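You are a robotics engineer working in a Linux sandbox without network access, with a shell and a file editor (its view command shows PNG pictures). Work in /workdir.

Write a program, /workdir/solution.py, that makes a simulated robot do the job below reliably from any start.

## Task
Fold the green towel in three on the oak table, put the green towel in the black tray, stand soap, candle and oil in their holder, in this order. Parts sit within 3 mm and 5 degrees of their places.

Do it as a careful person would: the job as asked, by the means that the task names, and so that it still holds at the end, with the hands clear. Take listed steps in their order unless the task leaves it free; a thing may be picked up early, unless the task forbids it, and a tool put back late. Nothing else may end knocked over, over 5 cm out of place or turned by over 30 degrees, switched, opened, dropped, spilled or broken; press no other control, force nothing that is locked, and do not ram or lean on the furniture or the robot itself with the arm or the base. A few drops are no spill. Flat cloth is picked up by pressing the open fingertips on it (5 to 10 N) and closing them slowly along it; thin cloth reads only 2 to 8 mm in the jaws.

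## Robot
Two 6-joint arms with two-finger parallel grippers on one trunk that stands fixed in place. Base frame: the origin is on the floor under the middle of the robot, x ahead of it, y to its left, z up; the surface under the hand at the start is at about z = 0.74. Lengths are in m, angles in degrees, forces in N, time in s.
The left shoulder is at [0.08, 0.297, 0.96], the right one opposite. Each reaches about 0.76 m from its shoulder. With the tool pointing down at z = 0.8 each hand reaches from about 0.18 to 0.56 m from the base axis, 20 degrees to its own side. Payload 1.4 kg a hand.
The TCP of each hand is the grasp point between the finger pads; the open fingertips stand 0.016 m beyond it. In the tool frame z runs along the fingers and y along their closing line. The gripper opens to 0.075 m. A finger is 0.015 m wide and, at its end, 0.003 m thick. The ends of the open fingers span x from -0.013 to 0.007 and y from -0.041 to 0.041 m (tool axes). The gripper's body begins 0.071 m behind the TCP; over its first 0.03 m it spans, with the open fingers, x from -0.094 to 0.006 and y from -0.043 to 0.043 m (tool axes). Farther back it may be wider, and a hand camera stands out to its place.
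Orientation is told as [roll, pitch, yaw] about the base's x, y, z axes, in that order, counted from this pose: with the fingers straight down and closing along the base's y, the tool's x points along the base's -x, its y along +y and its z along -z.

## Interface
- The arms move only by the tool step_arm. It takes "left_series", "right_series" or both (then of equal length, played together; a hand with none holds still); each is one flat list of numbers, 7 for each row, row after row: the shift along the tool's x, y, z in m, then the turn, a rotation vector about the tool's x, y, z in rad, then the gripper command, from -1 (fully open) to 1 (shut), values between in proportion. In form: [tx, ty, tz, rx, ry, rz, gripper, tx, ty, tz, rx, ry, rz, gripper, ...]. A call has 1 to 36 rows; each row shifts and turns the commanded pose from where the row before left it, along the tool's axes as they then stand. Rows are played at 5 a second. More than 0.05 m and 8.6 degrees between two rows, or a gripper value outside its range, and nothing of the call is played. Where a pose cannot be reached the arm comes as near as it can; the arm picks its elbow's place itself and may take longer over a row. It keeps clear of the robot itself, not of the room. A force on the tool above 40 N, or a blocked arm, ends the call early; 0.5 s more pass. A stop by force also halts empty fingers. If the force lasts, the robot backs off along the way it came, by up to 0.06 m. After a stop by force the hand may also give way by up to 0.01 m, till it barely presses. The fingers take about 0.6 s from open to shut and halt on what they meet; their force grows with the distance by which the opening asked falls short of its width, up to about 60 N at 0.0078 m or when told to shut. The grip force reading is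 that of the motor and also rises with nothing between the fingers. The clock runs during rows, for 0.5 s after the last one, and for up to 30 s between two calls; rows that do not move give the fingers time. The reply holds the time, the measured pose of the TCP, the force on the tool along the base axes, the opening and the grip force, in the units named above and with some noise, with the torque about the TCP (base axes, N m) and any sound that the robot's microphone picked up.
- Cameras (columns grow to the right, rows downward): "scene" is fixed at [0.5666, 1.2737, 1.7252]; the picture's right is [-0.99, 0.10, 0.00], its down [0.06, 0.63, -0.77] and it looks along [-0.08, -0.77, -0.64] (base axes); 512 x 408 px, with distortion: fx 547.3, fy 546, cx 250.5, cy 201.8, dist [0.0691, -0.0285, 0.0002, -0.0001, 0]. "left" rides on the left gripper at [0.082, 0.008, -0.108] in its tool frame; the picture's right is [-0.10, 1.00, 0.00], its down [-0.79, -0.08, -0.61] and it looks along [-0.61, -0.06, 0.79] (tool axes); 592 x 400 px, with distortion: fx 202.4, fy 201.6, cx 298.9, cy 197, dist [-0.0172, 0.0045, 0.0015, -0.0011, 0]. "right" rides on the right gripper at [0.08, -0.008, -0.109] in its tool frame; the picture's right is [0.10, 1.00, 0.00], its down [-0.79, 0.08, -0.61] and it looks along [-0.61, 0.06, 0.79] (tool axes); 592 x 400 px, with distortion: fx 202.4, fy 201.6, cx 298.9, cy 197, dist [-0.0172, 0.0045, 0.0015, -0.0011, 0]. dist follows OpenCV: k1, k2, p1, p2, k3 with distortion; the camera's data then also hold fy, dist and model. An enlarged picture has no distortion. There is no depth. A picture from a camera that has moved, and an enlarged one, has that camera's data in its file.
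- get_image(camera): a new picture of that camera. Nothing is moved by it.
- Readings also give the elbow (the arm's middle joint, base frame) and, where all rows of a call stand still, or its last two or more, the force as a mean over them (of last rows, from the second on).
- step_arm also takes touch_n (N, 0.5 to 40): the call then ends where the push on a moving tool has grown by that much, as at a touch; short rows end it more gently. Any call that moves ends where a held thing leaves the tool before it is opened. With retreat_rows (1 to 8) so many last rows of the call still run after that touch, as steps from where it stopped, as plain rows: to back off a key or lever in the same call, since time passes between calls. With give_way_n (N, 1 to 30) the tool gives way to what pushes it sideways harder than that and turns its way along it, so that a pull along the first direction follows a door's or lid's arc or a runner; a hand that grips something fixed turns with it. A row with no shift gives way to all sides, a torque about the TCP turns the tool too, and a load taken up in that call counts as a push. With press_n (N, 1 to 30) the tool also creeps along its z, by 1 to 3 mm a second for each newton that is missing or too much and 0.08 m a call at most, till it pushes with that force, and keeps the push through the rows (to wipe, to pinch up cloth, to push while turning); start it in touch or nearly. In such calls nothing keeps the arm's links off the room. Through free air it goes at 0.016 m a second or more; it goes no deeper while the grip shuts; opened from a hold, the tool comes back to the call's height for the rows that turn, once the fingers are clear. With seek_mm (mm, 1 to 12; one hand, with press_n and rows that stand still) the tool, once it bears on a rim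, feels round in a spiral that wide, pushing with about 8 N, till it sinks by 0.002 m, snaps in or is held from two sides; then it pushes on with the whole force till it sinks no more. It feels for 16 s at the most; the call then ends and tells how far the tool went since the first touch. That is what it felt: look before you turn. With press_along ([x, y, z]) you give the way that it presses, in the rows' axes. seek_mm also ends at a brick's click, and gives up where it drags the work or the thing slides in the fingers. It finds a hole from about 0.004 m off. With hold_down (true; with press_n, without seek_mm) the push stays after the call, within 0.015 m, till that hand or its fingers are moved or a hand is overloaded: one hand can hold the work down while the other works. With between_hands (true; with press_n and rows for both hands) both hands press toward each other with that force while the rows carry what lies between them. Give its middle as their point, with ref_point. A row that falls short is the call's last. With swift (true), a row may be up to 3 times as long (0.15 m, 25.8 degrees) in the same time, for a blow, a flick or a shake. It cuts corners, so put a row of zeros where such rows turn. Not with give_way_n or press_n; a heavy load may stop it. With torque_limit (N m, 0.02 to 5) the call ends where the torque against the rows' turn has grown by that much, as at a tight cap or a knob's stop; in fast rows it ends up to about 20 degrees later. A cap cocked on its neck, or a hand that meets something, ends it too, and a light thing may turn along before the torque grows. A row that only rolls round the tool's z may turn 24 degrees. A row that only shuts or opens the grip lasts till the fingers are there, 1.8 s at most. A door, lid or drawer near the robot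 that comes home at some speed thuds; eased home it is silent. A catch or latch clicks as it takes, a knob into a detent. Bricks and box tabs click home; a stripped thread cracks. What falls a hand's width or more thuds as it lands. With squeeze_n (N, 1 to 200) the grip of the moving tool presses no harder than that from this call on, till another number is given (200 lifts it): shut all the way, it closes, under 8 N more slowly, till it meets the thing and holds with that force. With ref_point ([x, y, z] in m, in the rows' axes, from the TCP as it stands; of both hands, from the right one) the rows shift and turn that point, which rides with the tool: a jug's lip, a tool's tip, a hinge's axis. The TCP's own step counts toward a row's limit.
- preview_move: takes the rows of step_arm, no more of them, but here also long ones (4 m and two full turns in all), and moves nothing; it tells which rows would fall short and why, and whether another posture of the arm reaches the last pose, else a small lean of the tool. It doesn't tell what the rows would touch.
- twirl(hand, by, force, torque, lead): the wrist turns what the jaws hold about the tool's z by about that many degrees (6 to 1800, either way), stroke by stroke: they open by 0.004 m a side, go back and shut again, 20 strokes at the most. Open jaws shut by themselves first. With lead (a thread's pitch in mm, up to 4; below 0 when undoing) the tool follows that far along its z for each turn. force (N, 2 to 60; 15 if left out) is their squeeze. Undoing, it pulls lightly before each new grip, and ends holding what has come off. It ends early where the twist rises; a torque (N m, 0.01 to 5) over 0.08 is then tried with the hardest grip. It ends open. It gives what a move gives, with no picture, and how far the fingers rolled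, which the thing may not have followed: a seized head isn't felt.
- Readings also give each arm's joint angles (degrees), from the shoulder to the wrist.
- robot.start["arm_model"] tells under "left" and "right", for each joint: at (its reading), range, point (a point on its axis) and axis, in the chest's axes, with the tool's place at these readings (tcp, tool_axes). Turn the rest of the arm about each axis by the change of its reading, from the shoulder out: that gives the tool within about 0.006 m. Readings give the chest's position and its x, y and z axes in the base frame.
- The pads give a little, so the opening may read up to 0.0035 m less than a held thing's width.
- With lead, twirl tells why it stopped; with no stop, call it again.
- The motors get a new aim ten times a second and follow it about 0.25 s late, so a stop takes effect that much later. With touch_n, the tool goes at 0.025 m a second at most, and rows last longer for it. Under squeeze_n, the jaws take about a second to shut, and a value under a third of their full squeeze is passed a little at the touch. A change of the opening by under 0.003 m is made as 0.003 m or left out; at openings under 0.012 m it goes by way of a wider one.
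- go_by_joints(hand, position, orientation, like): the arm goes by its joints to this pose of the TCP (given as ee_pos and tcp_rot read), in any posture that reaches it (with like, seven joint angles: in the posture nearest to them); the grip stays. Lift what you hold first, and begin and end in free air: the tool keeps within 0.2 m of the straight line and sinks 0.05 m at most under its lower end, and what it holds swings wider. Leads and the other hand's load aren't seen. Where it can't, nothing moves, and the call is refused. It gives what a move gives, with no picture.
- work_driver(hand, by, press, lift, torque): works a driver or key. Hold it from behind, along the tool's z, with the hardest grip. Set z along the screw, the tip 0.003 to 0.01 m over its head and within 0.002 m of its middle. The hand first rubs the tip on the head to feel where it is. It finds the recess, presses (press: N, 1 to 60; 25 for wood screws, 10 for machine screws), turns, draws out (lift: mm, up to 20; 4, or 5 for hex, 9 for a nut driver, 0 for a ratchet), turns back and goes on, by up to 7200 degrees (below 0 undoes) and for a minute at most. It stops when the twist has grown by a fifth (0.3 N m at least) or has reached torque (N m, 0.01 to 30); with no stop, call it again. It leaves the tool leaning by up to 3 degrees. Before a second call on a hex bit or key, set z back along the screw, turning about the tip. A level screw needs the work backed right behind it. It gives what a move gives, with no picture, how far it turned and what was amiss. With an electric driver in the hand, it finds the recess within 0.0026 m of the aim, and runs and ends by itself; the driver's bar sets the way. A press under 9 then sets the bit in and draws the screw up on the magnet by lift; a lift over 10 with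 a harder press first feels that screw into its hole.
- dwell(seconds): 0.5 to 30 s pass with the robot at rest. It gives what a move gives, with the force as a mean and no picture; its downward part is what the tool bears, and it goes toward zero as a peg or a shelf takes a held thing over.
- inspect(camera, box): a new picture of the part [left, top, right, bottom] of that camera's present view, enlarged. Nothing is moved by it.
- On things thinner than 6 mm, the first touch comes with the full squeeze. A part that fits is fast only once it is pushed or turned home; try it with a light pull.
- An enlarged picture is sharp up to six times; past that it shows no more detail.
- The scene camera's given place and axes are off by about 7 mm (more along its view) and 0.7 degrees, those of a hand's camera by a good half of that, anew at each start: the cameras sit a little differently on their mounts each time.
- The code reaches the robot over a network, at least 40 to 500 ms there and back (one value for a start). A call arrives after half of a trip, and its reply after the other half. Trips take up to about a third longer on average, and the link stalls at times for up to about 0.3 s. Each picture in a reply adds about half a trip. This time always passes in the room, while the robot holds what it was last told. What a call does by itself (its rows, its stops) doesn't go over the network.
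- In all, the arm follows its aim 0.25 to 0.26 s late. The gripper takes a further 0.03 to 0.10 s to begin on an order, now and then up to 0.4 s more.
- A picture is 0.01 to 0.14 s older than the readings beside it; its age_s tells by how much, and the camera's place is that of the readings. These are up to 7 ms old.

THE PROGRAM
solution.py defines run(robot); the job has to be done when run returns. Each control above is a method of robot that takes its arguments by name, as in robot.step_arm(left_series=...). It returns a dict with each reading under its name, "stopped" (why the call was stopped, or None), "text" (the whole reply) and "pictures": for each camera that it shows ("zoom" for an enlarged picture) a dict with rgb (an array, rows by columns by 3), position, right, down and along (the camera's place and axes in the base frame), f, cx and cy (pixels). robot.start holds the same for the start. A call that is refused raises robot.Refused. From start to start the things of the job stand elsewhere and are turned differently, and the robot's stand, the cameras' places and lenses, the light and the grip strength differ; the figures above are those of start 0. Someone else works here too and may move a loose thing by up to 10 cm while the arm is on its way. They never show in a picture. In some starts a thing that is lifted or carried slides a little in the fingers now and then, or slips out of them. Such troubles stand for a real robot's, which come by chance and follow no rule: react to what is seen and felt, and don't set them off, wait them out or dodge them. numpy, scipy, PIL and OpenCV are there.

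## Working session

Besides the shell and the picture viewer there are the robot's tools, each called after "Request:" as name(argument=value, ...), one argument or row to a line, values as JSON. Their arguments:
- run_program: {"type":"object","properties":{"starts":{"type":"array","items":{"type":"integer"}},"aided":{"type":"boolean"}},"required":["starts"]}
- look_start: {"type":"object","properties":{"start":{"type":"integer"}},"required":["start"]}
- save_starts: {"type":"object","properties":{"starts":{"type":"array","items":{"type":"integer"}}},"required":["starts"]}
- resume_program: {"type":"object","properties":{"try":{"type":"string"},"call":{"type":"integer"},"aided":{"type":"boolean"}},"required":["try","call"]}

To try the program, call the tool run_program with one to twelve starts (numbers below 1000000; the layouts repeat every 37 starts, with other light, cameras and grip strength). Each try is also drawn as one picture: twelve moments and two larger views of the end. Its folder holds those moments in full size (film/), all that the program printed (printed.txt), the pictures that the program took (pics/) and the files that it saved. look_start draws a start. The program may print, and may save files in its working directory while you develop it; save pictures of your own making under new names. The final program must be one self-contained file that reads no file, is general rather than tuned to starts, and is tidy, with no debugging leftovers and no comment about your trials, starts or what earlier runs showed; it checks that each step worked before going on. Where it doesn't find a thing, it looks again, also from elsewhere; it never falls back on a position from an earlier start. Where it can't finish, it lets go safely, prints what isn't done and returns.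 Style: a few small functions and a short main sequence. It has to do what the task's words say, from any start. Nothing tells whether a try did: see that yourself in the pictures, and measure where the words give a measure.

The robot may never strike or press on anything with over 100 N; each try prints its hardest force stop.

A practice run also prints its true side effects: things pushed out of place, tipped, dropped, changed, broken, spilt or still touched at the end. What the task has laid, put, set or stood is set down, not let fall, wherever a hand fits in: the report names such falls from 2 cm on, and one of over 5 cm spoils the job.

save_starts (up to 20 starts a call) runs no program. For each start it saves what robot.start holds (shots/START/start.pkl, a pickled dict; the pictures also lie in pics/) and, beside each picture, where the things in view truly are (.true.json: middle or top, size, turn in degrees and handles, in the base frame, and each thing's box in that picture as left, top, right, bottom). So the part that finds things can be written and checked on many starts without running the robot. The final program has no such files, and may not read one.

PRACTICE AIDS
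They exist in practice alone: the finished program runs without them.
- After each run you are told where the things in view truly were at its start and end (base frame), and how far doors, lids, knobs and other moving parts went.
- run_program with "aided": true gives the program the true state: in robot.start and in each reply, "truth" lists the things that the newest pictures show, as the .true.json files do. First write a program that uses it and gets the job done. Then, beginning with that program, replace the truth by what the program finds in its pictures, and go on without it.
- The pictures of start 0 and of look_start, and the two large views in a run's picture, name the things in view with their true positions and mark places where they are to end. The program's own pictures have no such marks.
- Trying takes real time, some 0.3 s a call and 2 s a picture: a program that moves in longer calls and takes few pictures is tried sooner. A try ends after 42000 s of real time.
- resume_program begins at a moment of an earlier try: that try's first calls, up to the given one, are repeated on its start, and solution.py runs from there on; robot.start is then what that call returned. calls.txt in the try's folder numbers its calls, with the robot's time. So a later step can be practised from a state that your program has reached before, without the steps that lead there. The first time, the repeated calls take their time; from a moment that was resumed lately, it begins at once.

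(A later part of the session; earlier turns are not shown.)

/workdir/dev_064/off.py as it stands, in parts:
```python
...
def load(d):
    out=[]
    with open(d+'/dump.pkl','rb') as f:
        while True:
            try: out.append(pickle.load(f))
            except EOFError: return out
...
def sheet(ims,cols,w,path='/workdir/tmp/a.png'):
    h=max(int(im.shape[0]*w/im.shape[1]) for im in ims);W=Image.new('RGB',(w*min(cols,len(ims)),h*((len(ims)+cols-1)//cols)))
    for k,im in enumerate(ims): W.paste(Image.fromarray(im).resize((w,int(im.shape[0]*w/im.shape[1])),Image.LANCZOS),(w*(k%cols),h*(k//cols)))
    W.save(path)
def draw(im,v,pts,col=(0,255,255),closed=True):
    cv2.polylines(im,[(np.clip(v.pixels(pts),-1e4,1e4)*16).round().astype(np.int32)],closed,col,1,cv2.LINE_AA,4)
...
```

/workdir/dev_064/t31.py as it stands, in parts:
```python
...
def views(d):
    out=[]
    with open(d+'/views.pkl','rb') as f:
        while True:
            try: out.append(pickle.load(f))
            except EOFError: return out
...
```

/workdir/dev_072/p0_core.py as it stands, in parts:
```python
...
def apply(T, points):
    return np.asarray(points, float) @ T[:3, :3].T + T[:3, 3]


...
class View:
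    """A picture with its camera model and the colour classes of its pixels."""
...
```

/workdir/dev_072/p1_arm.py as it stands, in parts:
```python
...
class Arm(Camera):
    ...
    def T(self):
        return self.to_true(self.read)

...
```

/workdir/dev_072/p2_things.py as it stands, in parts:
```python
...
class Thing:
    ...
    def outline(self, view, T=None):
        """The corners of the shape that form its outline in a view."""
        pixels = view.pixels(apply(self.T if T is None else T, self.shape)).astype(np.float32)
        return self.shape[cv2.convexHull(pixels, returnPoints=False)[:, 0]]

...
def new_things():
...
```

```bash
cd /workdir; cat > dev/t63.py <<'EOF'
exec(open('/workdir/dev/off.py').read())
ims=[]
with open('/workdir/runs/071_start204/views.pkl','rb') as f:
    while True:
        try: d=pickle.load(f)
        except EOFError: break
        if d['name'] in('oil',):
            im=cv2.imdecode(d['jpg'],1); v=View.__new__(View); v.T,v.f,v.c,v.dist=d['T'],d['f'],d['c'],np.zeros(5)
            t=new_things()['oil']; t.T=d['things']['oil']; draw(im,v,apply(t.T,t.outline(v))); ims.append(im); print(t.T[:3,3],d['raw'])
ims.append(np.asarray(Image.open('/workdir/shots/204/pics/000_scene.png').convert('RGB')))
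sheet(ims,3,400)
EOF
python dev/t63.py; cat dev/p8_items.py
```

```text
[0.307 0.286 0.74 ] {'name': 'bath oil', 'centre': [0.297, 0.278, 0.782], 'size': [0.033, 0.033, 0.084], 'yaw': 68.0, 'tilt': 0, 'foot_top_z': [0.74, 0.824]}
[0.302 0.279 0.74 ] {'name': 'bath oil', 'centre': [0.297, 0.278, 0.782], 'size': [0.033, 0.033, 0.084], 'yaw': 68.0, 'tilt': 0, 'foot_top_z': [0.74, 0.824]}


# ---------------------------------------------------------------- handling the items

GRIP_HEIGHT = {"soap": 0.042, "candle": 0.04, "oil": 0.044}
RING_WIDTH = {"candle": 0.053, "oil": 0.04}
LIFT, SQUEEZE = 0.07, 30
Hold = namedtuple("Hold", "cost T width")
Transfer = namedtuple("Transfer", "cost arm pick place")


def strain(arm, T, opening, obstacles):
    """How awkward a pose is for picking or placing; infinite if it is out of reach or too near to something."""
    if abs(T[2, 1]) > 0.5 or T[2, 2] > -0.4 or not (arm.reaches(T, 7) and arm.reaches(shifted(T, LIFT * UP), 5)):
        return np.inf
    gap = min(clearance(T, opening, obstacles), lowest_point(T) - TABLE + 0.003)
    if gap < 0.004:
        return np.inf
    q, slack = joints_for(arm.shoulder, T)
    return 3 * (1 + T[2, 2] + abs(T[2, 1])) + max(0, 1 - gap / 0.015) + max(0, 1 - slack / 25) + 0.05 * abs(q[5])


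def blocks_view(T, point, obstacles):
    """Whether something stands between a hand's camera and a point."""
    sight = np.linspace(point, apply(T, CAMERA_PLACE), 12)[3:]
    return distance.cdist(sight, obstacles).min() < 0.012


def best_holds(cell, arm, item, T, spare):
    """For each kind of grip, the least awkward hold on an item in some pose, with the jaws so much wider than it."""
    holds, obstacles = {}, cell.obstacles(item)
    obstacles = obstacles[np.argsort(np.linalg.norm(obstacles - T[:3, 3], axis=1))[:700]]
    for yaw, tilt in product(range(0, 360, 90 if item.name == "soap" else 15), range(-90, 140, 5)):
        back = (0.011 if item.name == "soap" else 0.008) * (abs(tilt) > 40)
        grip = pose(GRIP_HEIGHT[item.name] * UP, tool(rad(yaw), rad(tilt))) @ pose(-back * UP)
        width = item.size[1 if yaw % 180 == 0 else 0]
        cost = strain(arm, T @ grip, min(width + spare, WIDEST), obstacles) + 0.7 * (width > 0.05) - min(tilt, 0) / 30
        if cost < holds.get((tilt, width), [np.inf])[0]:
            cost += 0.4 * blocks_view(T @ grip, T[:3, 3], obstacles)
            holds[tilt, width] = min(holds.get((tilt, width), (np.inf,)), Hold(cost, T @ grip, width), key=lambda hold: hold[0])
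    return holds


def best_transfer(cell, item, start, goal):
    """The best way to take an item from one pose to another with one grip; None if there is none."""
    choices = []
    for arm in cell.arms:
        if max(norm(T[:3, 3] - arm.shoulder) for T in (start, goal)) < 0.8:
            picks, places = best_holds(cell, arm, item, start, 0.025), best_holds(cell, arm, item, goal, 0.012)
            choices += [Transfer(picks[kind].cost + 1.5 * places[kind].cost, arm, picks[kind], places[kind])
                        for kind in picks if kind in places]
    return min(choices, key=lambda transfer: transfer.cost, default=None)


def seat_of(cell, item):
    return cell.holder.T @ pose([*SEATS[item.name], PLATE])


def free_places(cell, item, keep_lane_free):
    """Places on the table with room for an item, the handiest first."""
    places = plan_grid(pose([0.4, 0.2, TABLE]), 0.6, 0.03).reshape(-1, 3)
    room = np.minimum(distance.cdist(places[:, :2], np.vstack([cell.obstacles(item), cell.heap])[:, :2]).min(1),
                      -outside(cell.table.T, TABLE_SIZE, places))
    depth = keep_lane_free * np.maximum(intrusion(cell, cell.lane, places) + 0.003, 0)
    good = (room > (item.size[0] / 2 + 0.02 if stands(item) else 0.07)) & (outside(cell.tray.T, TRAY_SIZE, places) > 0) & (depth < 0.05)
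    reach = np.min([np.linalg.norm((places - arm.shoulder)[:, :2], axis=1) for arm in cell.arms], axis=0)
    cost = np.linalg.norm(places - item.middle, axis=1) + 2 * np.abs(reach - 0.4) - 5 * np.minimum(room, 0.085) + 40 * depth
    return [places[i] for i in np.argsort(cost) if good[i] and 0.2 < reach[i] < 0.6][:25]


def way_aside(cell, item, keep_lane_free):
    """A transfer that stands an item on a free place, if possible one from which it can go on to its seat."""
    transfers = []
    for place, yaw in product(free_places(cell, item, keep_lane_free), rad(range(0, 180 if item.name == "soap" else 1, 45))):
        T = upright(place, cell.left.bearing(place) + yaw)
        transfer = best_transfer(cell, item, item.T, T)
        if transfer and best_transfer(cell, item, T, seat_of(cell, item)):
            return transfer
        transfers += [transfer] if transfer else []
        if keep_lane_free and len(transfers) > 11:
            break
    return transfers[0] if transfers else None


def way_round(cell, item):
    """A transfer that lays a fallen item down so that it can be stood up from there."""
    for place, arm, side in product(free_places(cell, item, False), cell.arms, (-1, 1)):
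        yaw = arm.bearing(place) + side * np.pi / 2
        if best_transfer(cell, item, lying(item, place, yaw), upright(place, yaw + np.pi / 2)):
            transfer = best_transfer(cell, item, item.T, lying(item, place, yaw))
            if transfer:
                return transfer
    return None


def grasp(arm, T, width):
    """Go down to a hold and close the jaws on something of a known width."""
    move({arm: [shifted(T, rise * UP) for rise in (0.035, 0.005)]}, step=0.02)
    settle(arm, T, 0.0015)
    if norm((arm.T - T)[:3, 3]) > 0.007:
        raise Failed("the hand does not get down to its hold")
    play({arm: [(arm.read, 0)] * 3}, squeeze_n=SQUEEZE)
    if abs(arm.width - width) > 0.006:
        raise Failed("the fingers close on something else or on nothing")


def pick(cell, item, transfer):
    """Look at an item from just above its hold, and take it; returns its pose in the hand."""
    arm, hold, before = transfer.arm, transfer.pick, item.T
    grip, arm.opening = inverse(before) @ hold.T, WIDEST
    park(arm.other)
    travel({arm: shifted(hold.T, LIFT * UP)}, rest=2)
    view = close_view(cell, arm, item)
    share = sharpen(item, view)
    show_fit(view, [item], 'pick'); log('pick', round(share, 2), (1000 * (item.T - before)[:2, 3]).round(1)); dump(cell, 'pick', view, item) #D
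    if share < LEAST_MATCH[item.name] - 0.05 or norm((item.T - before)[:3, 3]) > 0.015:
        raise Failed(f"the {item.name} is not where it was")
    if item.name != "soap" and item.T[2, 2] > 0.5:
        item.T = pose(item.T[:3, 3], before[:3, :3])
    arm.opening = min(hold.width + 0.025, WIDEST)
    grasp(arm, item.T @ grip, hold.width)
    held = inverse(arm.T) @ item.T
    return shifted(held, [0, -apply(held, GRIP_HEIGHT[item.name] * UP)[1], 0])


def bring(cell, arm, item, held, T):
    """Carry a held item to a pose, low over the table and rising over what is in the way."""
    obstacles = np.vstack([cell.obstacles(item), cell.heap])

    def lifted(U):
        for rise in np.arange(0, 0.2, 0.01):
            V = shifted(U, rise * UP)
            load = apply(V @ held, item.own_skin)
            if (min(load[:, 2].min(), lowest_point(V)) > TABLE + 0.018 and clearance(V, arm.width, obstacles) > 0.012
                    and distance.cdist(load * [1, 1, 0.6], obstacles * [1, 1, 0.6]).min() > 0.018):
                break
        return V

    goal = T @ inverse(held)
    ends = lifted(shifted(arm.T, 0.02 * UP)), lifted(goal)
    move({arm: [shifted(arm.T, 0.015 * UP)]}, step=0.01)
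    stations = [lifted(arm.eased(U)) for U in arm.arc(ends[1], ends[0], 24)]
    heights = ndimage.maximum_filter1d([U[2, 3] for U in [ends[0]] + stations], 3)
    stations = [arm.raised(shifted(U, (z - U[2, 3]) * UP), TABLE) for U, z in zip([ends[0]] + stations, heights)]
    move({arm: stations + [goal]}, step=0.025, rest=2)
    item.T = arm.T @ held


def has_slid(cell, item, before, after):
    """Whether the edges of a held item have shifted between two views from the hand that holds it."""
    shown = ~(after.hidden | hidden_by_items(cell, item, after, 0.008))
    where = after.cover(item.points, 2) & shown
    old, new = (shown * np.minimum(np.linalg.norm(np.gradient(np.log(cv2.merge(view.smooth) + 0.05), axis=(0, 1)), axis=(0, 3)), 0.12)
                for view in (before, after))
    likeness, shift = max((np.corrcoef(old[where], np.roll(new, rows, 0)[where])[0, 1], rows) for rows in range(-12, 13))
    log('load', round(likeness, 2), shift); shot(np.hstack([img8(v.rgb * (0.5 + 0.5 * shown[..., None]))[100:320, 220:380] for v in (before, after)]), 'held') #D
    return likeness < 0.3 or abs(shift) > 2


def look_at_holder(cell, arm):
    """Make sure with a hand's camera, or else the scene camera, that the holder is where it was, and make its pose more exact."""
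    before = cell.holder.T
    for camera in (arm, cell.scene):
        view = close_view(cell, camera, cell.holder, 0.02)
        likeness = fit_holder(cell.holder, view, (0.003, 0.003, 0.003 * (camera is arm), 0.02))
        show_fit(view, [cell.holder], 'seat'); log('holder', round(likeness, 2), (1000 * (cell.holder.T - before)[:3, 3]).round(1), camera.name, 'true', true_error(cell, cell.holder)); dump(cell, 'seat', view, cell.holder) #D
        if likeness > 0.5:
            cell.holder.T = blend(before, cell.holder.T, 0.7 if camera is arm else 1)
            return
        cell.holder.T = before
    raise Failed("the holder is not where it was")


def likeliest_offset(misses):
    """Where the seat most likely is, given the offsets at which an item has landed on its rim."""
    spots = plan_grid(pose(0), 0.008, 0.0005).reshape(-1, 3)
    chance = np.exp(-(spots ** 2).sum(1) / 0.004 ** 2)
    for miss in misses:
        chance *= 1 - 0.9 * np.exp(-((spots - at(miss, 0)) ** 2).sum(1) / 0.0016 ** 2)
    return spots[np.argmax(chance)]


def tap(arm, T):
    """Press a held item down toward a pose, with a wiggle if it catches halfway; returns where it ends, from that pose."""
    press([arm], 4, [0] * 15)
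    if 0.003 < (arm.T - T)[2, 3] < 0.007:
        press([arm], 6, [0] * 12, wiggle=0.002)
        log('wiggled') #D
    return (arm.T - T)[:3, 3]


def feel_in(arm, T):
    """Lower a held item into a pose; where it lands on the rim, lift it and try a little to the side."""
    aim, drift, ends = np.zeros(3), np.zeros(3), []
    for _ in range(20):
        settle(arm, shifted(T, at(aim - drift, 0.019)), 0.0007)
        above = (arm.T - T)[:3, 3]
        ends.append(tap(arm, T))
        log('tap', (1000 * above).round(1), (1000 * ends[-1]).round(1)) #D
        floor = max(0.0035, max(end[2] for end in ends) - 0.0085)
        if ends[-1][2] < floor:
            return
        aim = next((end for end in ends[-3:] if end[2] < floor), likeliest_offset(ends))
        drift += (ends[-1] - above - drift) / min(len(ends) + 0.3, 3)
        move({arm: [shifted(arm.T, 0.016 * UP)]}, step=0.01)
    raise Failed("the item does not go into its seat")


def release(arm):
    set_jaws([arm], min(arm.width + 0.012, WIDEST), 3, squeeze_n=200)
    move({arm: [shifted(arm.T, 0.02 * UP), arm.raised(shifted(arm.T, LIFT * UP), TABLE)]}, step=0.02)


def set_on_table(cell, arm, item, held, T):
    bring(cell, arm, item, held, shifted(T, 0.02 * UP))
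    press([arm], 3, [0] * 22)
    item.T = pose(at(apply(arm.T, held[:3, 3]), T[2, 3]), T[:3, :3])
    release(arm)


def set_aside(cell, item, keep_lane_free):
    transfer = way_aside(cell, item, keep_lane_free) or not stands(item) and way_round(cell, item)
    if not transfer:
        raise Failed(f"the {item.name} is out of reach")
    goal = transfer.place.T @ inverse(transfer.pick.T) @ item.T
    log('ASIDE', item.name, transfer.arm.name, item.T[:2, 3], goal[:2, 3], 'tilt', round(np.degrees(np.arccos(-transfer.place.T[2, 2])))) #D
    set_on_table(cell, transfer.arm, item, pick(cell, item, transfer), goal)


def is_seen(cell, camera, item):
    view = close_view(cell, camera, item)
    show_fit(view, [item], 'placed'); log('SEATED', camera.name, round(top_shows(item, view), 2), true_in_holder(cell, item)); dump(cell, 'placed', view, item) #D
    return top_shows(item, view) > 0.6


def prepare_transfer(cell, item):
    """Set an item down elsewhere, if need be, till one grip takes it to its seat; returns that transfer."""
    for _ in range(4):
        transfer = stands(item) and best_transfer(cell, item, item.T, seat_of(cell, item))
        if transfer:
            return transfer
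        set_aside(cell, item, False)
    raise Failed(f"the {item.name} cannot be brought to its seat")


def stand_in_holder(cell, item):
    transfer = prepare_transfer(cell, item)
    arm, origin = transfer.arm, item.T
    log('PLAN', item.name, arm.name, 'tilt', round(np.degrees(np.arccos(-transfer.place.T[2, 2]))), transfer.place.width, round(transfer.cost, 2)) #D
    place = inverse(cell.holder.T) @ transfer.place.T @ inverse(transfer.pick.T) @ item.T
    held, first_view = pick(cell, item, transfer), arm.look()
    try:
        bring(cell, arm, item, held, shifted(cell.holder.T @ place, 0.04 * UP))
        if has_slid(cell, item, first_view, arm.look()):
            held = held @ pose(-0.012 * UP)
            raise Failed(f"the {item.name} has slid in the fingers")
        look_at_holder(cell, arm)
        feel_in(arm, cell.holder.T @ place @ inverse(held))
    except Exception:
        if abs(arm.width - transfer.pick.width) < 0.006:
            set_on_table(cell, arm, item, held, origin)
        raise
    release(arm)
    item.T = cell.holder.T @ place
    seen = is_seen(cell, arm, item)
    park(arm)
    if not (seen or is_seen(cell, cell.scene, item)):
        raise Failed(f"the {item.name} does not stand in its seat")
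    cell.seated[item] = place


def seating_strain(cell, T):
    """How awkward the worst seat is to fill, with the holder in some pose."""
    poses, costs = {thing: thing.T for thing in cell.things.values()}, []
    cell.holder.T = T
    for item in cell.items:
        item.T = seat_of(cell, item)
        costs.append(min([hold.cost for arm in cell.arms for hold in best_holds(cell, arm, item, item.T, 0.012).values()] + [9]))
    for thing in poses:
        thing.T = poses[thing]
    return norm(np.square(costs)) ** 0.5


def make_room(cell, points):
    """Set aside the items that stand near some points."""
    cell.heap = points[points[:, 2] < TABLE + 0.1]
    try:
        for item in cell.items:
            if distance.cdist(item.skin, points).min() < 0.015:
                set_aside(cell, item, False)
    finally:
        cell.heap = points[:0]


def handy_pose(cell, arm):
    """Where the holder is best filled: where it stood, unless its seats are at the very end of the reach there."""
    home = cell.homes.get(cell.holder, cell.holder.T)
    log('STRAIN', round(seating_strain(cell, home), 2)) #D
    if seating_strain(cell, home) < 2.8:
        return home
    poses = (shifted(home, -way * heading(arm.bearing(home[:3, 3]))) @ upright(0, yaw) for way in (0.04, 0.13) for yaw in rad((0, 20, -20)))
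    return min(poses, key=lambda T: seating_strain(cell, T) + 30 * norm((T - home)[:3, 3]))


def draw_holder_near(cell):
    """Take the holder by a ring and slide it to where it is best filled, if it does not stand there."""
    holder, arm = cell.holder, nearest_arm(cell, cell.holder.middle)
    name = min(RING_WIDTH, key=lambda name: norm(apply(holder.T, [*SEATS[name], 0]) - arm.shoulder))
    T, goal = arm.leaning(apply(holder.T, [*SEATS[name], PLATE + 0.008]), slack=10), handy_pose(cell, arm)
    if T is None or norm((goal - holder.T)[:3, 3]) < 0.02:
        return
    cell.homes.setdefault(holder, holder.T)
    grip = inverse(holder.T) @ T
    make_room(cell, np.vstack([apply(goal, holder.own_skin), apply(goal @ grip, ENVELOPE), apply(T, ENVELOPE)]))
    arm.opening = RING_WIDTH[name] + 0.012
    travel({arm: shifted(T, 0.05 * UP)}, rest=2)
    look_at_holder(cell, arm)
    grasp(arm, holder.T @ grip, RING_WIDTH[name])
    handshot(arm, 'ring') #D
    move({arm: [pose(at(goal[:3, 3], holder.T[2, 3]), goal[:3, :3]) @ grip]}, step=0.008, rest=2)
    release(arm)
    survey(cell, [holder])
    log('DRAWN', (goal - cell.homes[holder])[:2, 3], (holder.T - goal)[:2, 3], np.degrees(turn_between(goal, holder.T))[2], round(seating_strain(cell, holder.T), 2)) #D
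    if norm((goal - holder.T)[:3, 3]) > 0.02:
        raise Failed("the holder has not come along")


def examine(cell, item):
    """Find an item by its colour, and see from close by whether it stands or has fallen over, and how."""
    before = item.middle
    survey(cell, [item], roughly=True)
    arm, views = nearest_arm(cell, item.middle), [close_view(cell, cell.scene, item, 0.06)]
    spot_item(item, look_down(arm, item.middle, 0.2), cell.table)
    views.insert(0, close_view(cell, arm, item, 0.06))
    if fit_fallen(item, views, unit(at(item.middle - before, 0))) < 0.6:
        raise Failed(f"the {item.name} cannot be made out")
    [show_fit(v, [item], 'examine') for v in views]; log('examine', item.name, item.T[:3, 2].round(2), true_error(cell, item)) #D


def find_items(cell, closely):
    """Find the holder and the items that are not in it yet; after trouble, look at those from close by."""
    loose = [item for item in cell.items if item not in cell.seated]
    for item in loose if closely else ():
        examine(cell, item)
    survey(cell, ([] if closely else loose) + [cell.holder])
    log('SURVEY', true_error(cell, cell.holder)) #D
    for item, place in cell.seated.items():
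        item.T = cell.holder.T @ place
```

View /workdir/tmp/a.png

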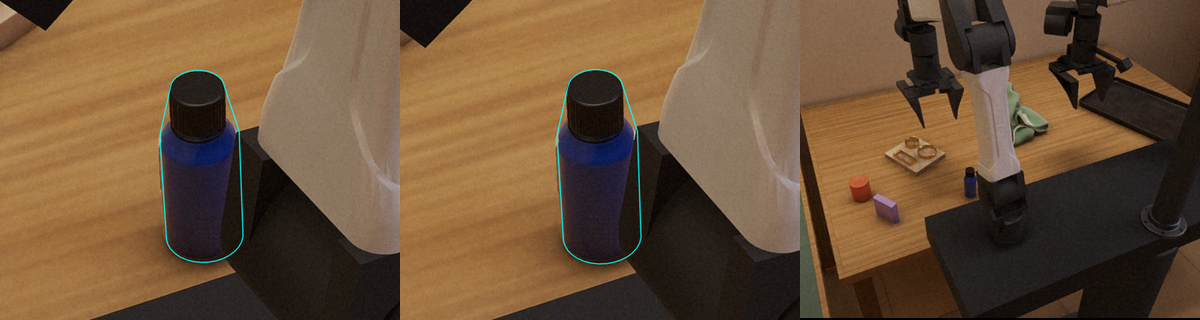

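```bash
cd /workdir; cat dev/p3_calib.py; cat > dev/t64.py <<'EOF'
exec(open('/workdir/dev/off.py').read())
for f in sorted(glob.glob('/workdir/runs/*_start204/state_cal.pkl')):
    s=pickle.load(open(f,'rb')); print(f); print(' ',{k:T[:2,3].round(3).tolist() for k,T in s['things'].items()})
    print('  L',np.degrees(s['errors'][0][:6]).round(1),(1000*s['errors'][0][16:19]).round(1),'R',np.degrees(s['errors'][1][:6]).round(1),'S',(1000*s['errors'][2][:3]).round(1),np.degrees(s['errors'][2][3:]).round(2))
EOF
python dev/t64.py
```

```text
# ---------------------------------------------------------------- calibration

FINGERTIPS = np.array([[0.004, -0.0397, TIP], [0.004, 0.0397, TIP]])


def colour_blot(thing, view):
    """Middle of the patch of a thing's colour near where it is expected, if that shows whole; else None."""
    expected, area = thing.blot(view)
    spoilt = ndimage.binary_dilation(view.hidden, border_value=1)
    for pixels in blobs(view.mask(thing.name), max(0.5 * area, 25)):
        middle, size = hull_middle(pixels)
        if norm(middle - expected) < 0.05 * view.scale(thing.middle) + 0.12 * view.f[0] and 0.6 < size / area < 1.4:
            return None if spoilt[tuple(pixels.astype(int).T[::-1])].any() else middle
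    return None


def adjust(views, things, errors_in, trust=1.0):
    """Fit the calibration of the views' cameras and the things' places so that errors_in(view) gets small."""
    sources = list(dict.fromkeys(view.source for view in views))
    places = [thing.T for thing in things]
    leeway = np.concatenate([source.leeway for source in sources] + [[0.03, 0.03, 0.2]] * len(things))

    def errors(x, chosen=views):
        values = x * leeway
        for source in sources:
            source.errors, values = np.split(values, [len(source.leeway)])
        for thing, T, (dx, dy, yaw) in zip(things, places, values.reshape(-1, 3)):
            thing.T = T @ upright([dx, dy, 0], yaw)
        for view in chosen:
            view.T = view.source.camera_pose(view)
        return np.concatenate([errors_in(view) for view in chosen])

    x = np.concatenate([source.errors / source.leeway for source in sources] + [np.zeros(3 * len(things))])
    for softness in (8, 3, 1, 1):
        now = errors(x)
        slopes = np.column_stack([(errors(x + 0.01 * step) - now) / 0.01 for step in np.eye(len(x))])
        change = np.zeros(len(x))
        for _ in range(6):
            weighed = trust * slopes.T / (1 + ((now + slopes @ change) / softness) ** 2)
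            change = np.linalg.solve(weighed @ slopes + np.eye(len(x)), -weighed @ now - x)
        x += change
    return errors(x)


def fingertip_pixels(views):
    """Where the two open fingertips show in a hand's camera: the ends of what stays dark in all its views."""
    found = []
    for expected in views[0].pixels(apply(views[0].hand, FINGERTIPS)):
        window = expected + np.stack(np.meshgrid(*[np.arange(-16, 16.1, 0.25)] * 2), -1)
        light = np.percentile([sample(view.rgb[..., 0], window) for view in views], 80, axis=0)
        finger = blobs(light <= np.percentile(light, [5, 70]).mean(), 1)[0]
        found.append(expected - 16 + finger[finger[:, 1] < finger[:, 1].min() + 6].mean(0) / 4)
    return np.array(found)


def calibrate(sightings, tours, things):
    """Calibrate arms and cameras from views of resting things: by patches of colour first, then by edges."""
    marks, views = [things["soap"], things["candle"]], list(chain(sightings.values(), *tours))
    blots = {view: [(thing, colour_blot(thing, view)) for thing in marks] for view in views}
    tips = {tour[0]: fingertip_pixels(tour) for tour in tours}

    def tip_errors(view):
        return (view.pixels(apply(view.source.hand_pose(view), FINGERTIPS)) - tips[view]).ravel() if view in tips else []

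    def blot_errors(view):
        return np.r_[tip_errors(view), np.ravel([(thing.blot(view)[0] - middle) / (0.003 * view.f[0])
                                                 for thing, middle in blots[view] if middle is not None])]

    def edge_errors(view):
        return np.concatenate([np.tile(tip_errors(view), 10)] + [
            ((view.pixels(apply(thing.T, points)) - found) * normals).sum(1)[strength > 0.9]
            / (0.002 * view.f[0] + 0.1 * reach * view.scale(thing.middle))
            for thing, points, found, normals, strength in matches[view]])

    flat = {thing: view.pixels(thing.T[:3, 3]) for thing, view in sightings.items()}
    adjust(views, marks, blot_errors)
    for reach, newcomer in ((0.03, things["tray"]), (0.012, None), (0.009, things["holder"]), (0.005, None)):
        if newcomer:
            newcomer.T = pose(sightings[newcomer].on_plane(flat[newcomer]), newcomer.T[:3, :3])
            marks.append(newcomer)
        matches = {view: [(thing, *edge_matches(thing, view, reach)) for thing in marks] for view in views}
        errors = adjust(views, marks, edge_errors, trust=0.1)
    return float(np.median(np.abs(errors)))


def in_clear_view(arm, T, points):
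    """Which points the hand's camera would see beyond the fingers in a tool pose."""
    local = apply(inverse(T @ arm.mount), points)
    x, y = (local[:, :2] / np.maximum(local[:, 2:], 1e-3)).T
    return (np.abs(x) < 1.25) & (y > -0.85) & (y < -0.2 + 0.45 * np.maximum(np.abs(x) - 0.3, 0))


def looking_at(point, place, yaw):
    """The tool pose at a place from which the hand's camera has a point in its clear view."""
    axes = tool(yaw)
    for _ in range(3):
        now, wanted = axes @ unit([-0.2, 0, 1]), unit(point - place - axes @ CAMERA_PLACE)
        axes = turn(np.cross(now, wanted)) @ axes
    return pose(place, axes)


def roomy(arm, T, table):
    """Whether a hand that looks about in this pose keeps well away from all things, the robot and the wall."""
    hand = arm.balls(T)[10:]
    return (arm.reaches(T) and (hand[:, 2] - hand[:, 3]).min() > 0.87 and arm.side * T[1, 3] > -0.15
            and apply(inverse(table.T), hand[:, :3])[:, 0].max() < 0.26)


def tour_poses(arm, things, count=10):
    """Widely differing poses over the table from which the hand's camera sees many of the marks."""
    random, choices = np.random.default_rng(0), []
    marks = np.array([things[name].middle for name in ("soap", "candle", "holder", "tray")])
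    for _ in range(2500):
        place = random.uniform([0.22, -0.15, 0.91], [0.62, 0.5, 1.12]) * [1, arm.side, 1]
        T = looking_at(random.dirichlet([0.7] * 4) @ marks, place, arm.bearing(place) + random.uniform(-1.9, 1.9))
        seen = in_clear_view(arm, T, marks)
        if T[2, 2] < -0.4 and seen[:2].any() and roomy(arm, T, things["table"]):
            choices.append((min(seen.sum(), 3), joints_for(arm.shoulder, T)[0]))
    if len(choices) < count:
        raise Failed(f"the {arm.name} hand's camera cannot see enough of the things")
    choices = [q for _, q in sorted(choices, key=lambda entry: -entry[0])[:max(100, len(choices) // 2)]]
    scaled = np.array(choices) * [1.5, 1, 1, 1, 1.5, 0.7]
    chosen, order = [0], [joints_for(arm.shoulder, arm.T)[0]]
    while len(chosen) < count:
        chosen.append(int(np.linalg.norm(scaled[:, None] - scaled[chosen], axis=-1).min(1).argmax()))
    while chosen:
        order.append(choices[chosen.pop(int(np.argmin([np.abs(choices[i] - order[-1]).max() for i in chosen])))])
    return [pose_for(arm.shoulder, q) for q in order[1:]]
/workdir/runs/049_start204/state_cal.pkl
  {'table': [0.533, 0.018], 'tray': [0.409, -0.364], 'holder': [0.485, 0.371], 'soap': [0.29, 0.494], 'candle': [0.385, 0.536], 'oil': [0.299, 0.28]}
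  L [ 1.   0.6 -0.   2.8 -0.7  1.2] [ 0.4  3.2 -2.1] R [ 0.1  0.9 -0.6  2.   2.8  0.7] S [ 2.1 -0.6  1.1] [-0.25  0.34 -0.06 -0.15]
/workdir/runs/050_start204/state_cal.pkl
  {'table': [0.533, 0.018], 'tray': [0.409, -0.364], 'holder': [0.485, 0.371], 'soap': [0.29, 0.494], 'candle': [0.385, 0.536], 'oil': [0.299, 0.28]}
  L [ 1.   0.6 -0.   2.8 -0.7  1.2] [ 0.4  3.2 -2.1] R [ 0.1  0.9 -0.6  2.   2.8  0.7] S [ 2.1 -0.6  1.1] [-0.25  0.34 -0.06 -0.15]
/workdir/runs/051_start204/state_cal.pkl
  {'table': [0.533, 0.018], 'tray': [0.409, -0.364], 'holder': [0.485, 0.371], 'soap': [0.29, 0.494], 'candle': [0.385, 0.536], 'oil': [0.299, 0.28]}
  L [ 1.   0.6 -0.   2.8 -0.7  1.2] [ 0.4  3.2 -2.1] R [ 0.1  0.9 -0.6  2.   2.8  0.7] S [ 2.1 -0.6  1.1] [-0.25  0.34 -0.06 -0.15]
/workdir/runs/069_start204/state_cal.pkl
  {'table': [0.533, 0.018], 'tray': [0.409, -0.364], 'holder': [0.485, 0.371], 'soap': [0.29, 0.494], 'candle': [0.385, 0.536], 'oil': [0.299, 0.28]}
  L [ 1.   0.6 -0.   2.8 -0.7  1.2] [ 0.4  3.2 -2.1] R [ 0.1  0.9 -0.6  2.   2.8  0.7] S [ 2.1 -0.6  1.1] [-0.25  0.34 -0.06 -0.15]
/workdir/runs/070_start204/state_cal.pkl
  {'table': [0.533, 0.018], 'tray': [0.409, -0.364], 'holder': [0.485, 0.371], 'soap': [0.29, 0.494], 'candle': [0.385, 0.536], 'oil': [0.299, 0.28]}
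  L [ 1.   0.6 -0.   2.8 -0.7  1.2] [ 0.4  3.2 -2.1] R [ 0.1  0.9 -0.6  2.   2.8  0.7] S [ 2.1 -0.6  1.1] [-0.25  0.34 -0.06 -0.15]
/workdir/runs/071_start204/state_cal.pkl
  {'table': [0.534, 0.017], 'tray': [0.408, -0.364], 'holder': [0.485, 0.37], 'soap': [0.291, 0.494], 'candle': [0.386, 0.535], 'oil': [0.302, 0.279]}
  L [ 0.9  0.5  0.3  2.7 -0.7  1.2] [ 0.3  3.2 -0.8] R [ 0.   0.8 -0.5  2.1  2.9  0.5] S [ 1.9 -0.9  1.4] [-0.22  0.28  0.04 -0.43]
```

Request:
run_program(
  starts=[2024,2025,2026,2027,2028,2029,2030,2031,2032,2033,2034,2035],
)

```text
start 2024: the program ran to its end; ended at 472 s after 276 calls; force stops 0; side effects: none; picture: runs/072_start2024/film.png
truly, at the start (base frame, m): green towel middle [0.476, -0.023, 0.763], its own corners [[0.377, 0.067, 0.749], [0.475, 0.03, 0.744], [0.567, -0.144, 0.743], [0.505, 0.031, 0.743]], 25% lying open; oak table top [0.485, -0.03, 0.74], turned 90.0 degrees; guest tray top [0.454, -0.39, 0.745], turned -109.0 degrees; stone holder middle [0.531, 0.456, 0.755], turned 40.0 degrees; guest soap middle [0.304, 0.257, 0.77], turned 95.0 degrees; votive candle middle [0.457, 0.267, 0.767], turned 12.0 degrees; bath oil middle [0.391, 0.318, 0.782], turned 170.0 degrees; black pebble middle [0.31, 0.831, 0.748], turned -93.0 degrees; red pebble middle [0.395, 0.838, 0.749], turned -95.0 degrees; black tray middle [0.454, -0.39, 0.751], turned -109.0 degrees
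truly, at the end (base frame, m): green towel middle [0.455, -0.391, 0.755], its own corners [[0.348, -0.279, 0.758], [0.616, -0.401, 0.757], [0.586, -0.507, 0.761], [0.301, -0.423, 0.768]], 36% lying open; oak table top [0.485, -0.03, 0.74], turned 90.0 degrees; guest tray top [0.454, -0.39, 0.745], turned -109.0 degrees; stone holder middle [0.531, 0.456, 0.755], turned 40.0 degrees; guest soap middle [0.508, 0.483, 0.786], turned -140.0 degrees; votive candle middle [0.523, 0.423, 0.783], turned 96.0 degrees; bath oil middle [0.57, 0.461, 0.798], turned 176.0 degrees
Trouble: the fingers close on something else or on nothing

start 2025: the program ran to its end; ended at 455 s after 262 calls; force stops 0; side effects: none; picture: runs/072_start2025/film.png
truly, at the start (base frame, m): green towel middle [0.538, -0.196, 0.767], its own corners [[0.48, -0.079, 0.751], [0.565, -0.143, 0.743], [0.603, -0.332, 0.743], [0.599, -0.142, 0.743]], 20% lying open; guest tray top [0.43, -0.54, 0.745], turned -103.0 degrees; stone holder middle [0.566, 0.143, 0.755], turned 158.0 degrees; guest soap middle [0.295, 0.076, 0.77], turned 9.0 degrees; votive candle middle [0.412, 0.206, 0.767], turned -159.0 degrees; bath oil middle [0.523, 0.269, 0.782], turned 99.0 degrees; black pebble middle [0.359, 0.681, 0.748], turned -93.0 degrees; red pebble middle [0.445, 0.689, 0.749], turned -95.0 degrees; candle cup middle [0.53, 0.68, 0.746], turned 90.0 degrees; grey pebble middle [0.36, 0.824, 0.749], turned -86.0 degrees
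truly, at the end (base frame, m): green towel middle [0.425, -0.53, 0.754], its own corners [[0.552, -0.629, 0.754], [0.264, -0.554, 0.758], [0.329, -0.412, 0.777], [0.596, -0.524, 0.754]], 36% lying open; oak table top [0.535, -0.18, 0.74], turned 90.0 degrees; guest tray top [0.43, -0.54, 0.745], turned -103.0 degrees; stone holder middle [0.566, 0.143, 0.755], turned 158.0 degrees; guest soap middle [0.552, 0.111, 0.786], turned -23.0 degrees; votive candle middle [0.6, 0.152, 0.783], turned -168.0 degrees; bath oil middle [0.543, 0.175, 0.798], turned 56.0 degrees

start 2026: the program ran to its end; ended at 468 s after 246 calls; force stops 0; side effects: none; picture: runs/072_start2026/film.png
truly, at the start (base frame, m): green towel middle [0.514, -0.077, 0.768], its own corners [[0.439, 0.024, 0.748], [0.53, -0.015, 0.743], [0.614, -0.188, 0.743], [0.525, -0.015, 0.761]], 18% lying open; oak table top [0.535, -0.08, 0.74], turned 90.0 degrees; guest tray top [0.5, -0.436, 0.745], turned -100.0 degrees; stone holder middle [0.47, 0.228, 0.755], turned 43.0 degrees; guest soap middle [0.278, 0.403, 0.77], turned -136.0 degrees; votive candle middle [0.386, 0.372, 0.767], turned -126.0 degrees; bath oil middle [0.314, 0.278, 0.782], turned 146.0 degrees
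truly, at the end (base frame, m): green towel middle [0.494, -0.436, 0.754], its own corners [[0.366, -0.343, 0.759], [0.651, -0.41, 0.748], [0.643, -0.533, 0.762], [0.348, -0.493, 0.769]], 36% lying open; oak table top [0.535, -0.08, 0.74], turned 90.0 degrees; guest tray top [0.5, -0.436, 0.745], turned -100.0 degrees; stone holder middle [0.47, 0.228, 0.755], turned 43.0 degrees; guest soap middle [0.446, 0.254, 0.786], turned -137.0 degrees; votive candle middle [0.463, 0.193, 0.783], turned -160.0 degrees; bath oil middle [0.508, 0.235, 0.798], turned 168.0 degrees

start 2027: the program ran to its end; ended at 1632 s after 928 calls; force stops 0; side effects: none; picture: runs/072_start2027/film.png
truly, at the start (base frame, m): green towel middle [0.433, 0.174, 0.769], its own corners [[0.34, 0.258, 0.748], [0.43, 0.236, 0.743], [0.551, 0.085, 0.743], [0.46, 0.244, 0.743]], 18% lying open; oak table top [0.485, 0.17, 0.74], turned 90.0 degrees; guest tray top [0.375, -0.187, 0.745], turned -68.0 degrees; stone holder middle [0.33, 0.415, 0.755], turned -9.0 degrees; guest soap middle [0.407, 0.639, 0.77], turned -24.0 degrees; votive candle middle [0.483, 0.529, 0.767], turned 58.0 degrees; bath oil middle [0.52, 0.645, 0.782], turned 152.0 degrees; black tray middle [0.375, -0.187, 0.751], turned -68.0 degrees
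truly, at the end (base frame, m): green towel middle [0.38, -0.195, 0.754], its own corners [[0.219, -0.2, 0.761], [0.489, -0.079, 0.759], [0.559, -0.185, 0.754], [0.299, -0.327, 0.769]], 37% lying open; oak table top [0.485, 0.17, 0.74], turned 90.0 degrees; guest tray top [0.375, -0.187, 0.745], turned -68.0 degrees; stone holder middle [0.33, 0.415, 0.755], turned -9.0 degrees; guest soap middle [0.336, 0.45, 0.786], turned -10.0 degrees; votive candle middle [0.299, 0.399, 0.783], turned 63.0 degrees; bath oil middle [0.359, 0.389, 0.798], turned -169.0 degrees
Trouble: the folded towel is out of reach
Trouble: a corner of the towel is out of reach
Trouble: the towel's free end does not lie open
Trouble: a move was stopped: stopped in row 5 (left hand): the held thing left the tool; the commanded pose is now the measured one

start 2028: the program ran to its end; ended at 889 s after 409 calls; force stops 0; side effects: none; picture: runs/072_start2028/film.png
truly, at the start (base frame, m): green towel middle [0.492, -0.033, 0.766], its own corners [[0.388, 0.033, 0.751], [0.486, 0.028, 0.743], [0.62, -0.109, 0.743], [0.486, 0.037, 0.743]], 18% lying open; oak table top [0.535, -0.08, 0.74], turned 90.0 degrees; guest tray top [0.413, -0.449, 0.745], turned -85.0 degrees; stone holder middle [0.613, 0.168, 0.755], turned -73.0 degrees; guest soap middle [0.315, 0.2, 0.77], turned -63.0 degrees; votive candle middle [0.312, 0.36, 0.767], turned 130.0 degrees; bath oil middle [0.517, 0.341, 0.782], turned -99.0 degrees
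truly, at the end (base frame, m): green towel middle [0.401, -0.429, 0.754], its own corners [[0.267, -0.353, 0.775], [0.561, -0.365, 0.755], [0.55, -0.467, 0.754], [0.253, -0.481, 0.757]], 39% lying open; oak table top [0.535, -0.08, 0.74], turned 90.0 degrees; guest tray top [0.413, -0.449, 0.745], turned -85.0 degrees; stone holder middle [0.613, 0.168, 0.755], turned -73.0 degrees; guest soap middle [0.648, 0.178, 0.786], turned -73.0 degrees; votive candle middle [0.585, 0.189, 0.783], turned 12.0 degrees; bath oil middle [0.603, 0.131, 0.798], turned -130.0 degrees
Trouble: the towel does not lie folded in the tray

start 2029: the program ran to its end; ended at 545 s after 344 calls; force stops 0; side effects: none; picture: runs/072_start2029/film.png
truly, at the start (base frame, m): green towel middle [0.412, 0.005, 0.77], its own corners [[0.304, 0.079, 0.746], [0.402, 0.066, 0.743], [0.545, -0.078, 0.743], [0.411, 0.067, 0.743]], 18% lying open; oak table top [0.485, -0.03, 0.74], turned 90.0 degrees; guest tray top [0.471, -0.303, 0.745], turned -93.0 degrees; stone holder middle [0.513, 0.393, 0.755], turned 87.0 degrees; guest soap middle [0.358, 0.105, 0.77], turned 63.0 degrees; votive candle middle [0.489, 0.193, 0.767], turned -101.0 degrees; bath oil middle [0.393, 0.398, 0.782], turned -76.0 degrees; black tray middle [0.471, -0.303, 0.751], turned -93.0 degrees
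truly, at the end (base frame, m): green towel middle [0.48, -0.312, 0.76], its own corners [[0.332, -0.251, 0.759], [0.614, -0.27, 0.764], [0.635, -0.401, 0.751], [0.345, -0.364, 0.77]], 31% lying open; oak table top [0.485, -0.03, 0.74], turned 90.0 degrees; guest tray top [0.471, -0.303, 0.745], turned -93.0 degrees; stone holder middle [0.513, 0.393, 0.755], turned 87.0 degrees; guest soap middle [0.478, 0.395, 0.786], turned -93.0 degrees; votive candle middle [0.533, 0.364, 0.783], turned -113.0 degrees; bath oil middle [0.536, 0.425, 0.798], turned -172.0 degrees
Trouble: a move was stopped: stopped in row 6 (left hand): the held thing left the tool; the commanded pose is now the measured one

start 2030: the program ran to its end; ended at 557 s after 312 calls; force stops 0; side effects: none; picture: runs/072_start2030/film.png
truly, at the start (base frame, m): green towel middle [0.469, 0.017, 0.766], its own corners [[0.355, 0.08, 0.747], [0.461, 0.075, 0.743], [0.587, -0.07, 0.748], [0.438, 0.085, 0.745]], 20% lying open; oak table top [0.585, -0.03, 0.74], turned 90.0 degrees; guest tray top [0.523, -0.398, 0.745], turned -109.0 degrees; stone holder middle [0.737, 0.377, 0.755], turned -46.0 degrees; guest soap middle [0.538, 0.193, 0.77], turned 180.0 degrees; votive candle middle [0.341, 0.378, 0.767], turned -145.0 degrees; bath oil middle [0.35, 0.297, 0.782], turned -132.0 degrees; black tray middle [0.523, -0.398, 0.751], turned -109.0 degrees
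truly, at the end (base frame, m): green towel middle [0.526, -0.414, 0.755], its own corners [[0.405, -0.321, 0.762], [0.683, -0.412, 0.756], [0.644, -0.544, 0.769], [0.367, -0.436, 0.774]], 37% lying open; oak table top [0.585, -0.03, 0.74], turned 90.0 degrees; guest tray top [0.523, -0.398, 0.745], turned -109.0 degrees; stone holder middle [0.709, 0.378, 0.755], turned -60.0 degrees; guest soap middle [0.74, 0.395, 0.786], turned 120.0 degrees; votive candle middle [0.677, 0.393, 0.783], turned -95.0 degrees; bath oil middle [0.708, 0.339, 0.798], turned -29.0 degrees

start 2031: the program ran to its end; ended at 483 s after 280 calls; force stops 0; side effects: none; picture: runs/072_start2031/film.png
truly, at the start (base frame, m): green towel middle [0.565, -0.186, 0.767], its own corners [[0.459, -0.109, 0.751], [0.573, -0.133, 0.743], [0.669, -0.288, 0.743], [0.594, -0.134, 0.743]], 19% lying open; oak table top [0.585, -0.13, 0.74], turned 90.0 degrees; guest tray top [0.491, -0.41, 0.745], turned -82.0 degrees; stone holder middle [0.681, 0.246, 0.755], turned -51.0 degrees; guest soap middle [0.467, 0.186, 0.77], turned 133.0 degrees; votive candle middle [0.325, 0.36, 0.767], turned -93.0 degrees; bath oil middle [0.468, 0.091, 0.782], turned -100.0 degrees; black tray middle [0.491, -0.41, 0.751], turned -82.0 degrees
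truly, at the end (base frame, m): green towel middle [0.493, -0.384, 0.756], its own corners [[0.649, -0.405, 0.754], [0.361, -0.482, 0.758], [0.352, -0.321, 0.772], [0.644, -0.303, 0.773]], 35% lying open; oak table top [0.585, -0.13, 0.74], turned 90.0 degrees; guest tray top [0.491, -0.41, 0.745], turned -82.0 degrees; stone holder middle [0.643, 0.246, 0.755], turned -37.0 degrees; guest soap middle [0.665, 0.275, 0.786], turned 143.0 degrees; votive candle middle [0.609, 0.247, 0.783], turned -176.0 degrees; bath oil middle [0.657, 0.211, 0.798], turned -83.0 degrees

start 2032: the program ran to its end; ended at 576 s after 282 calls; force stops 0; side effects: none; picture: runs/072_start2032/film.png
truly, at the start (base frame, m): green towel middle [0.496, -0.226, 0.766], its own corners [[0.381, -0.168, 0.749], [0.489, -0.171, 0.743], [0.604, -0.307, 0.75], [0.5, -0.17, 0.749]], 21% lying open; oak table top [0.585, -0.28, 0.74], turned 90.0 degrees; guest tray top [0.549, -0.621, 0.745], turned -78.0 degrees; stone holder middle [0.512, 0.023, 0.755], turned 0.0 degrees; guest soap middle [0.346, 0.041, 0.77], turned -14.0 degrees; votive candle middle [0.409, 0.149, 0.767], turned 152.0 degrees; bath oil middle [0.396, -0.034, 0.782], turned -89.0 degrees; black pebble middle [0.41, 0.581, 0.748], turned -93.0 degrees; red pebble middle [0.495, 0.588, 0.749], turned -95.0 degrees; candle cup middle [0.58, 0.58, 0.746], turned 90.0 degrees; grey pebble middle [0.411, 0.724, 0.749], turned -86.0 degrees; candle cup middle [0.58, 0.66, 0.746], turned 90.0 degrees; white pebble middle [0.494, 0.735, 0.748], turned -84.0 degrees
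truly, at the end (base frame, m): green towel middle [0.546, -0.612, 0.757], its own corners [[0.69, -0.609, 0.75], [0.421, -0.709, 0.758], [0.404, -0.56, 0.773], [0.695, -0.52, 0.763]], 34% lying open; oak table top [0.585, -0.28, 0.74], turned 90.0 degrees; guest tray top [0.549, -0.621, 0.745], turned -78.0 degrees; stone holder middle [0.512, 0.023, 0.755], turned 0.0 degrees; guest soap middle [0.513, 0.059, 0.786], turned 0.0 degrees; votive candle middle [0.484, 0.002, 0.783], turned 126.0 degrees; bath oil middle [0.545, 0.002, 0.798], turned -120.0 degrees

start 2033: the program ran to its end; ended at 513 s after 260 calls; force stops 0; side effects: none; picture: runs/072_start2033/film.png
truly, at the start (base frame, m): green towel middle [0.516, -0.133, 0.765], its own corners [[0.417, -0.059, 0.743], [0.509, -0.08, 0.743], [0.624, -0.233, 0.744], [0.524, -0.089, 0.744]], 22% lying open; oak table top [0.535, -0.08, 0.74], turned 90.0 degrees; guest tray top [0.477, -0.409, 0.745], turned -97.0 degrees; stone holder middle [0.597, 0.225, 0.755], turned 120.0 degrees; guest soap middle [0.417, 0.339, 0.77], turned 156.0 degrees; votive candle middle [0.303, 0.415, 0.767], turned -114.0 degrees; bath oil middle [0.447, 0.077, 0.782], turned -4.0 degrees; black tray middle [0.477, -0.409, 0.751], turned -97.0 degrees
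truly, at the end (base frame, m): green towel middle [0.479, -0.405, 0.755], its own corners [[0.613, -0.49, 0.754], [0.32, -0.446, 0.759], [0.37, -0.299, 0.777], [0.644, -0.378, 0.754]], 36% lying open; oak table top [0.535, -0.08, 0.74], turned 90.0 degrees; guest tray top [0.477, -0.409, 0.745], turned -97.0 degrees; stone holder middle [0.597, 0.225, 0.755], turned 120.0 degrees; guest soap middle [0.566, 0.207, 0.786], turned 120.0 degrees; votive candle middle [0.629, 0.21, 0.783], turned -59.0 degrees; bath oil middle [0.598, 0.263, 0.798], turned -56.0 degrees

start 2034: the program ran to its end; ended at 687 s after 351 calls; force stops 0; side effects: none; picture: runs/072_start2034/film.png
truly, at the start (base frame, m): green towel middle [0.54, 0.005, 0.768], its own corners [[0.471, 0.111, 0.746], [0.547, 0.068, 0.743], [0.608, -0.124, 0.744], [0.574, 0.048, 0.743]], 19% lying open; guest tray top [0.506, -0.349, 0.745], turned -85.0 degrees; stone holder middle [0.546, 0.203, 0.755], turned 82.0 degrees; guest soap middle [0.393, 0.326, 0.77], turned 94.0 degrees; votive candle middle [0.452, 0.396, 0.767], turned 136.0 degrees; bath oil middle [0.634, 0.384, 0.782], turned -65.0 degrees; black tray middle [0.506, -0.349, 0.751], turned -85.0 degrees
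truly, at the end (base frame, m): green towel middle [0.514, -0.334, 0.756], its own corners [[0.683, -0.279, 0.765], [0.386, -0.257, 0.763], [0.372, -0.38, 0.756], [0.66, -0.358, 0.765]], 35% lying open; oak table top [0.535, 0.02, 0.74], turned 90.0 degrees; guest tray top [0.506, -0.349, 0.745], turned -85.0 degrees; stone holder middle [0.546, 0.203, 0.755], turned 82.0 degrees; guest soap middle [0.51, 0.208, 0.786], turned 83.0 degrees; votive candle middle [0.562, 0.173, 0.783], turned 125.0 degrees; bath oil middle [0.571, 0.233, 0.798], turned -103.0 degrees

start 2035: the program ran to its end; ended at 480 s after 262 calls; force stops 0; side effects: none; picture: runs/072_start2035/film.png
truly, at the start (base frame, m): green towel middle [0.533, 0.028, 0.769], its own corners [[0.424, 0.092, 0.748], [0.53, 0.085, 0.743], [0.664, -0.047, 0.743], [0.528, 0.089, 0.75]], 19% lying open; oak table top [0.585, -0.03, 0.74], turned 90.0 degrees; guest tray top [0.511, -0.305, 0.745], turned -101.0 degrees; stone holder middle [0.608, 0.336, 0.755], turned -162.0 degrees; guest soap middle [0.3, 0.351, 0.77], turned -65.0 degrees; votive candle middle [0.37, 0.362, 0.767], turned -71.0 degrees; bath oil middle [0.349, 0.174, 0.782], turned -77.0 degrees; black tray middle [0.511, -0.305, 0.751], turned -101.0 degrees
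truly, at the end (base frame, m): green towel middle [0.511, -0.316, 0.758], its own corners [[0.392, -0.218, 0.754], [0.667, -0.296, 0.77], [0.654, -0.412, 0.771], [0.364, -0.37, 0.776]], 33% lying open; oak table top [0.585, -0.03, 0.74], turned 90.0 degrees; guest tray top [0.511, -0.305, 0.745], turned -101.0 degrees; stone holder middle [0.608, 0.336, 0.755], turned -162.0 degrees; guest soap middle [0.62, 0.303, 0.786], turned 18.0 degrees; votive candle middle [0.629, 0.365, 0.783], turned -40.0 degrees; bath oil middle [0.571, 0.346, 0.798], turned -63.0 degrees
```

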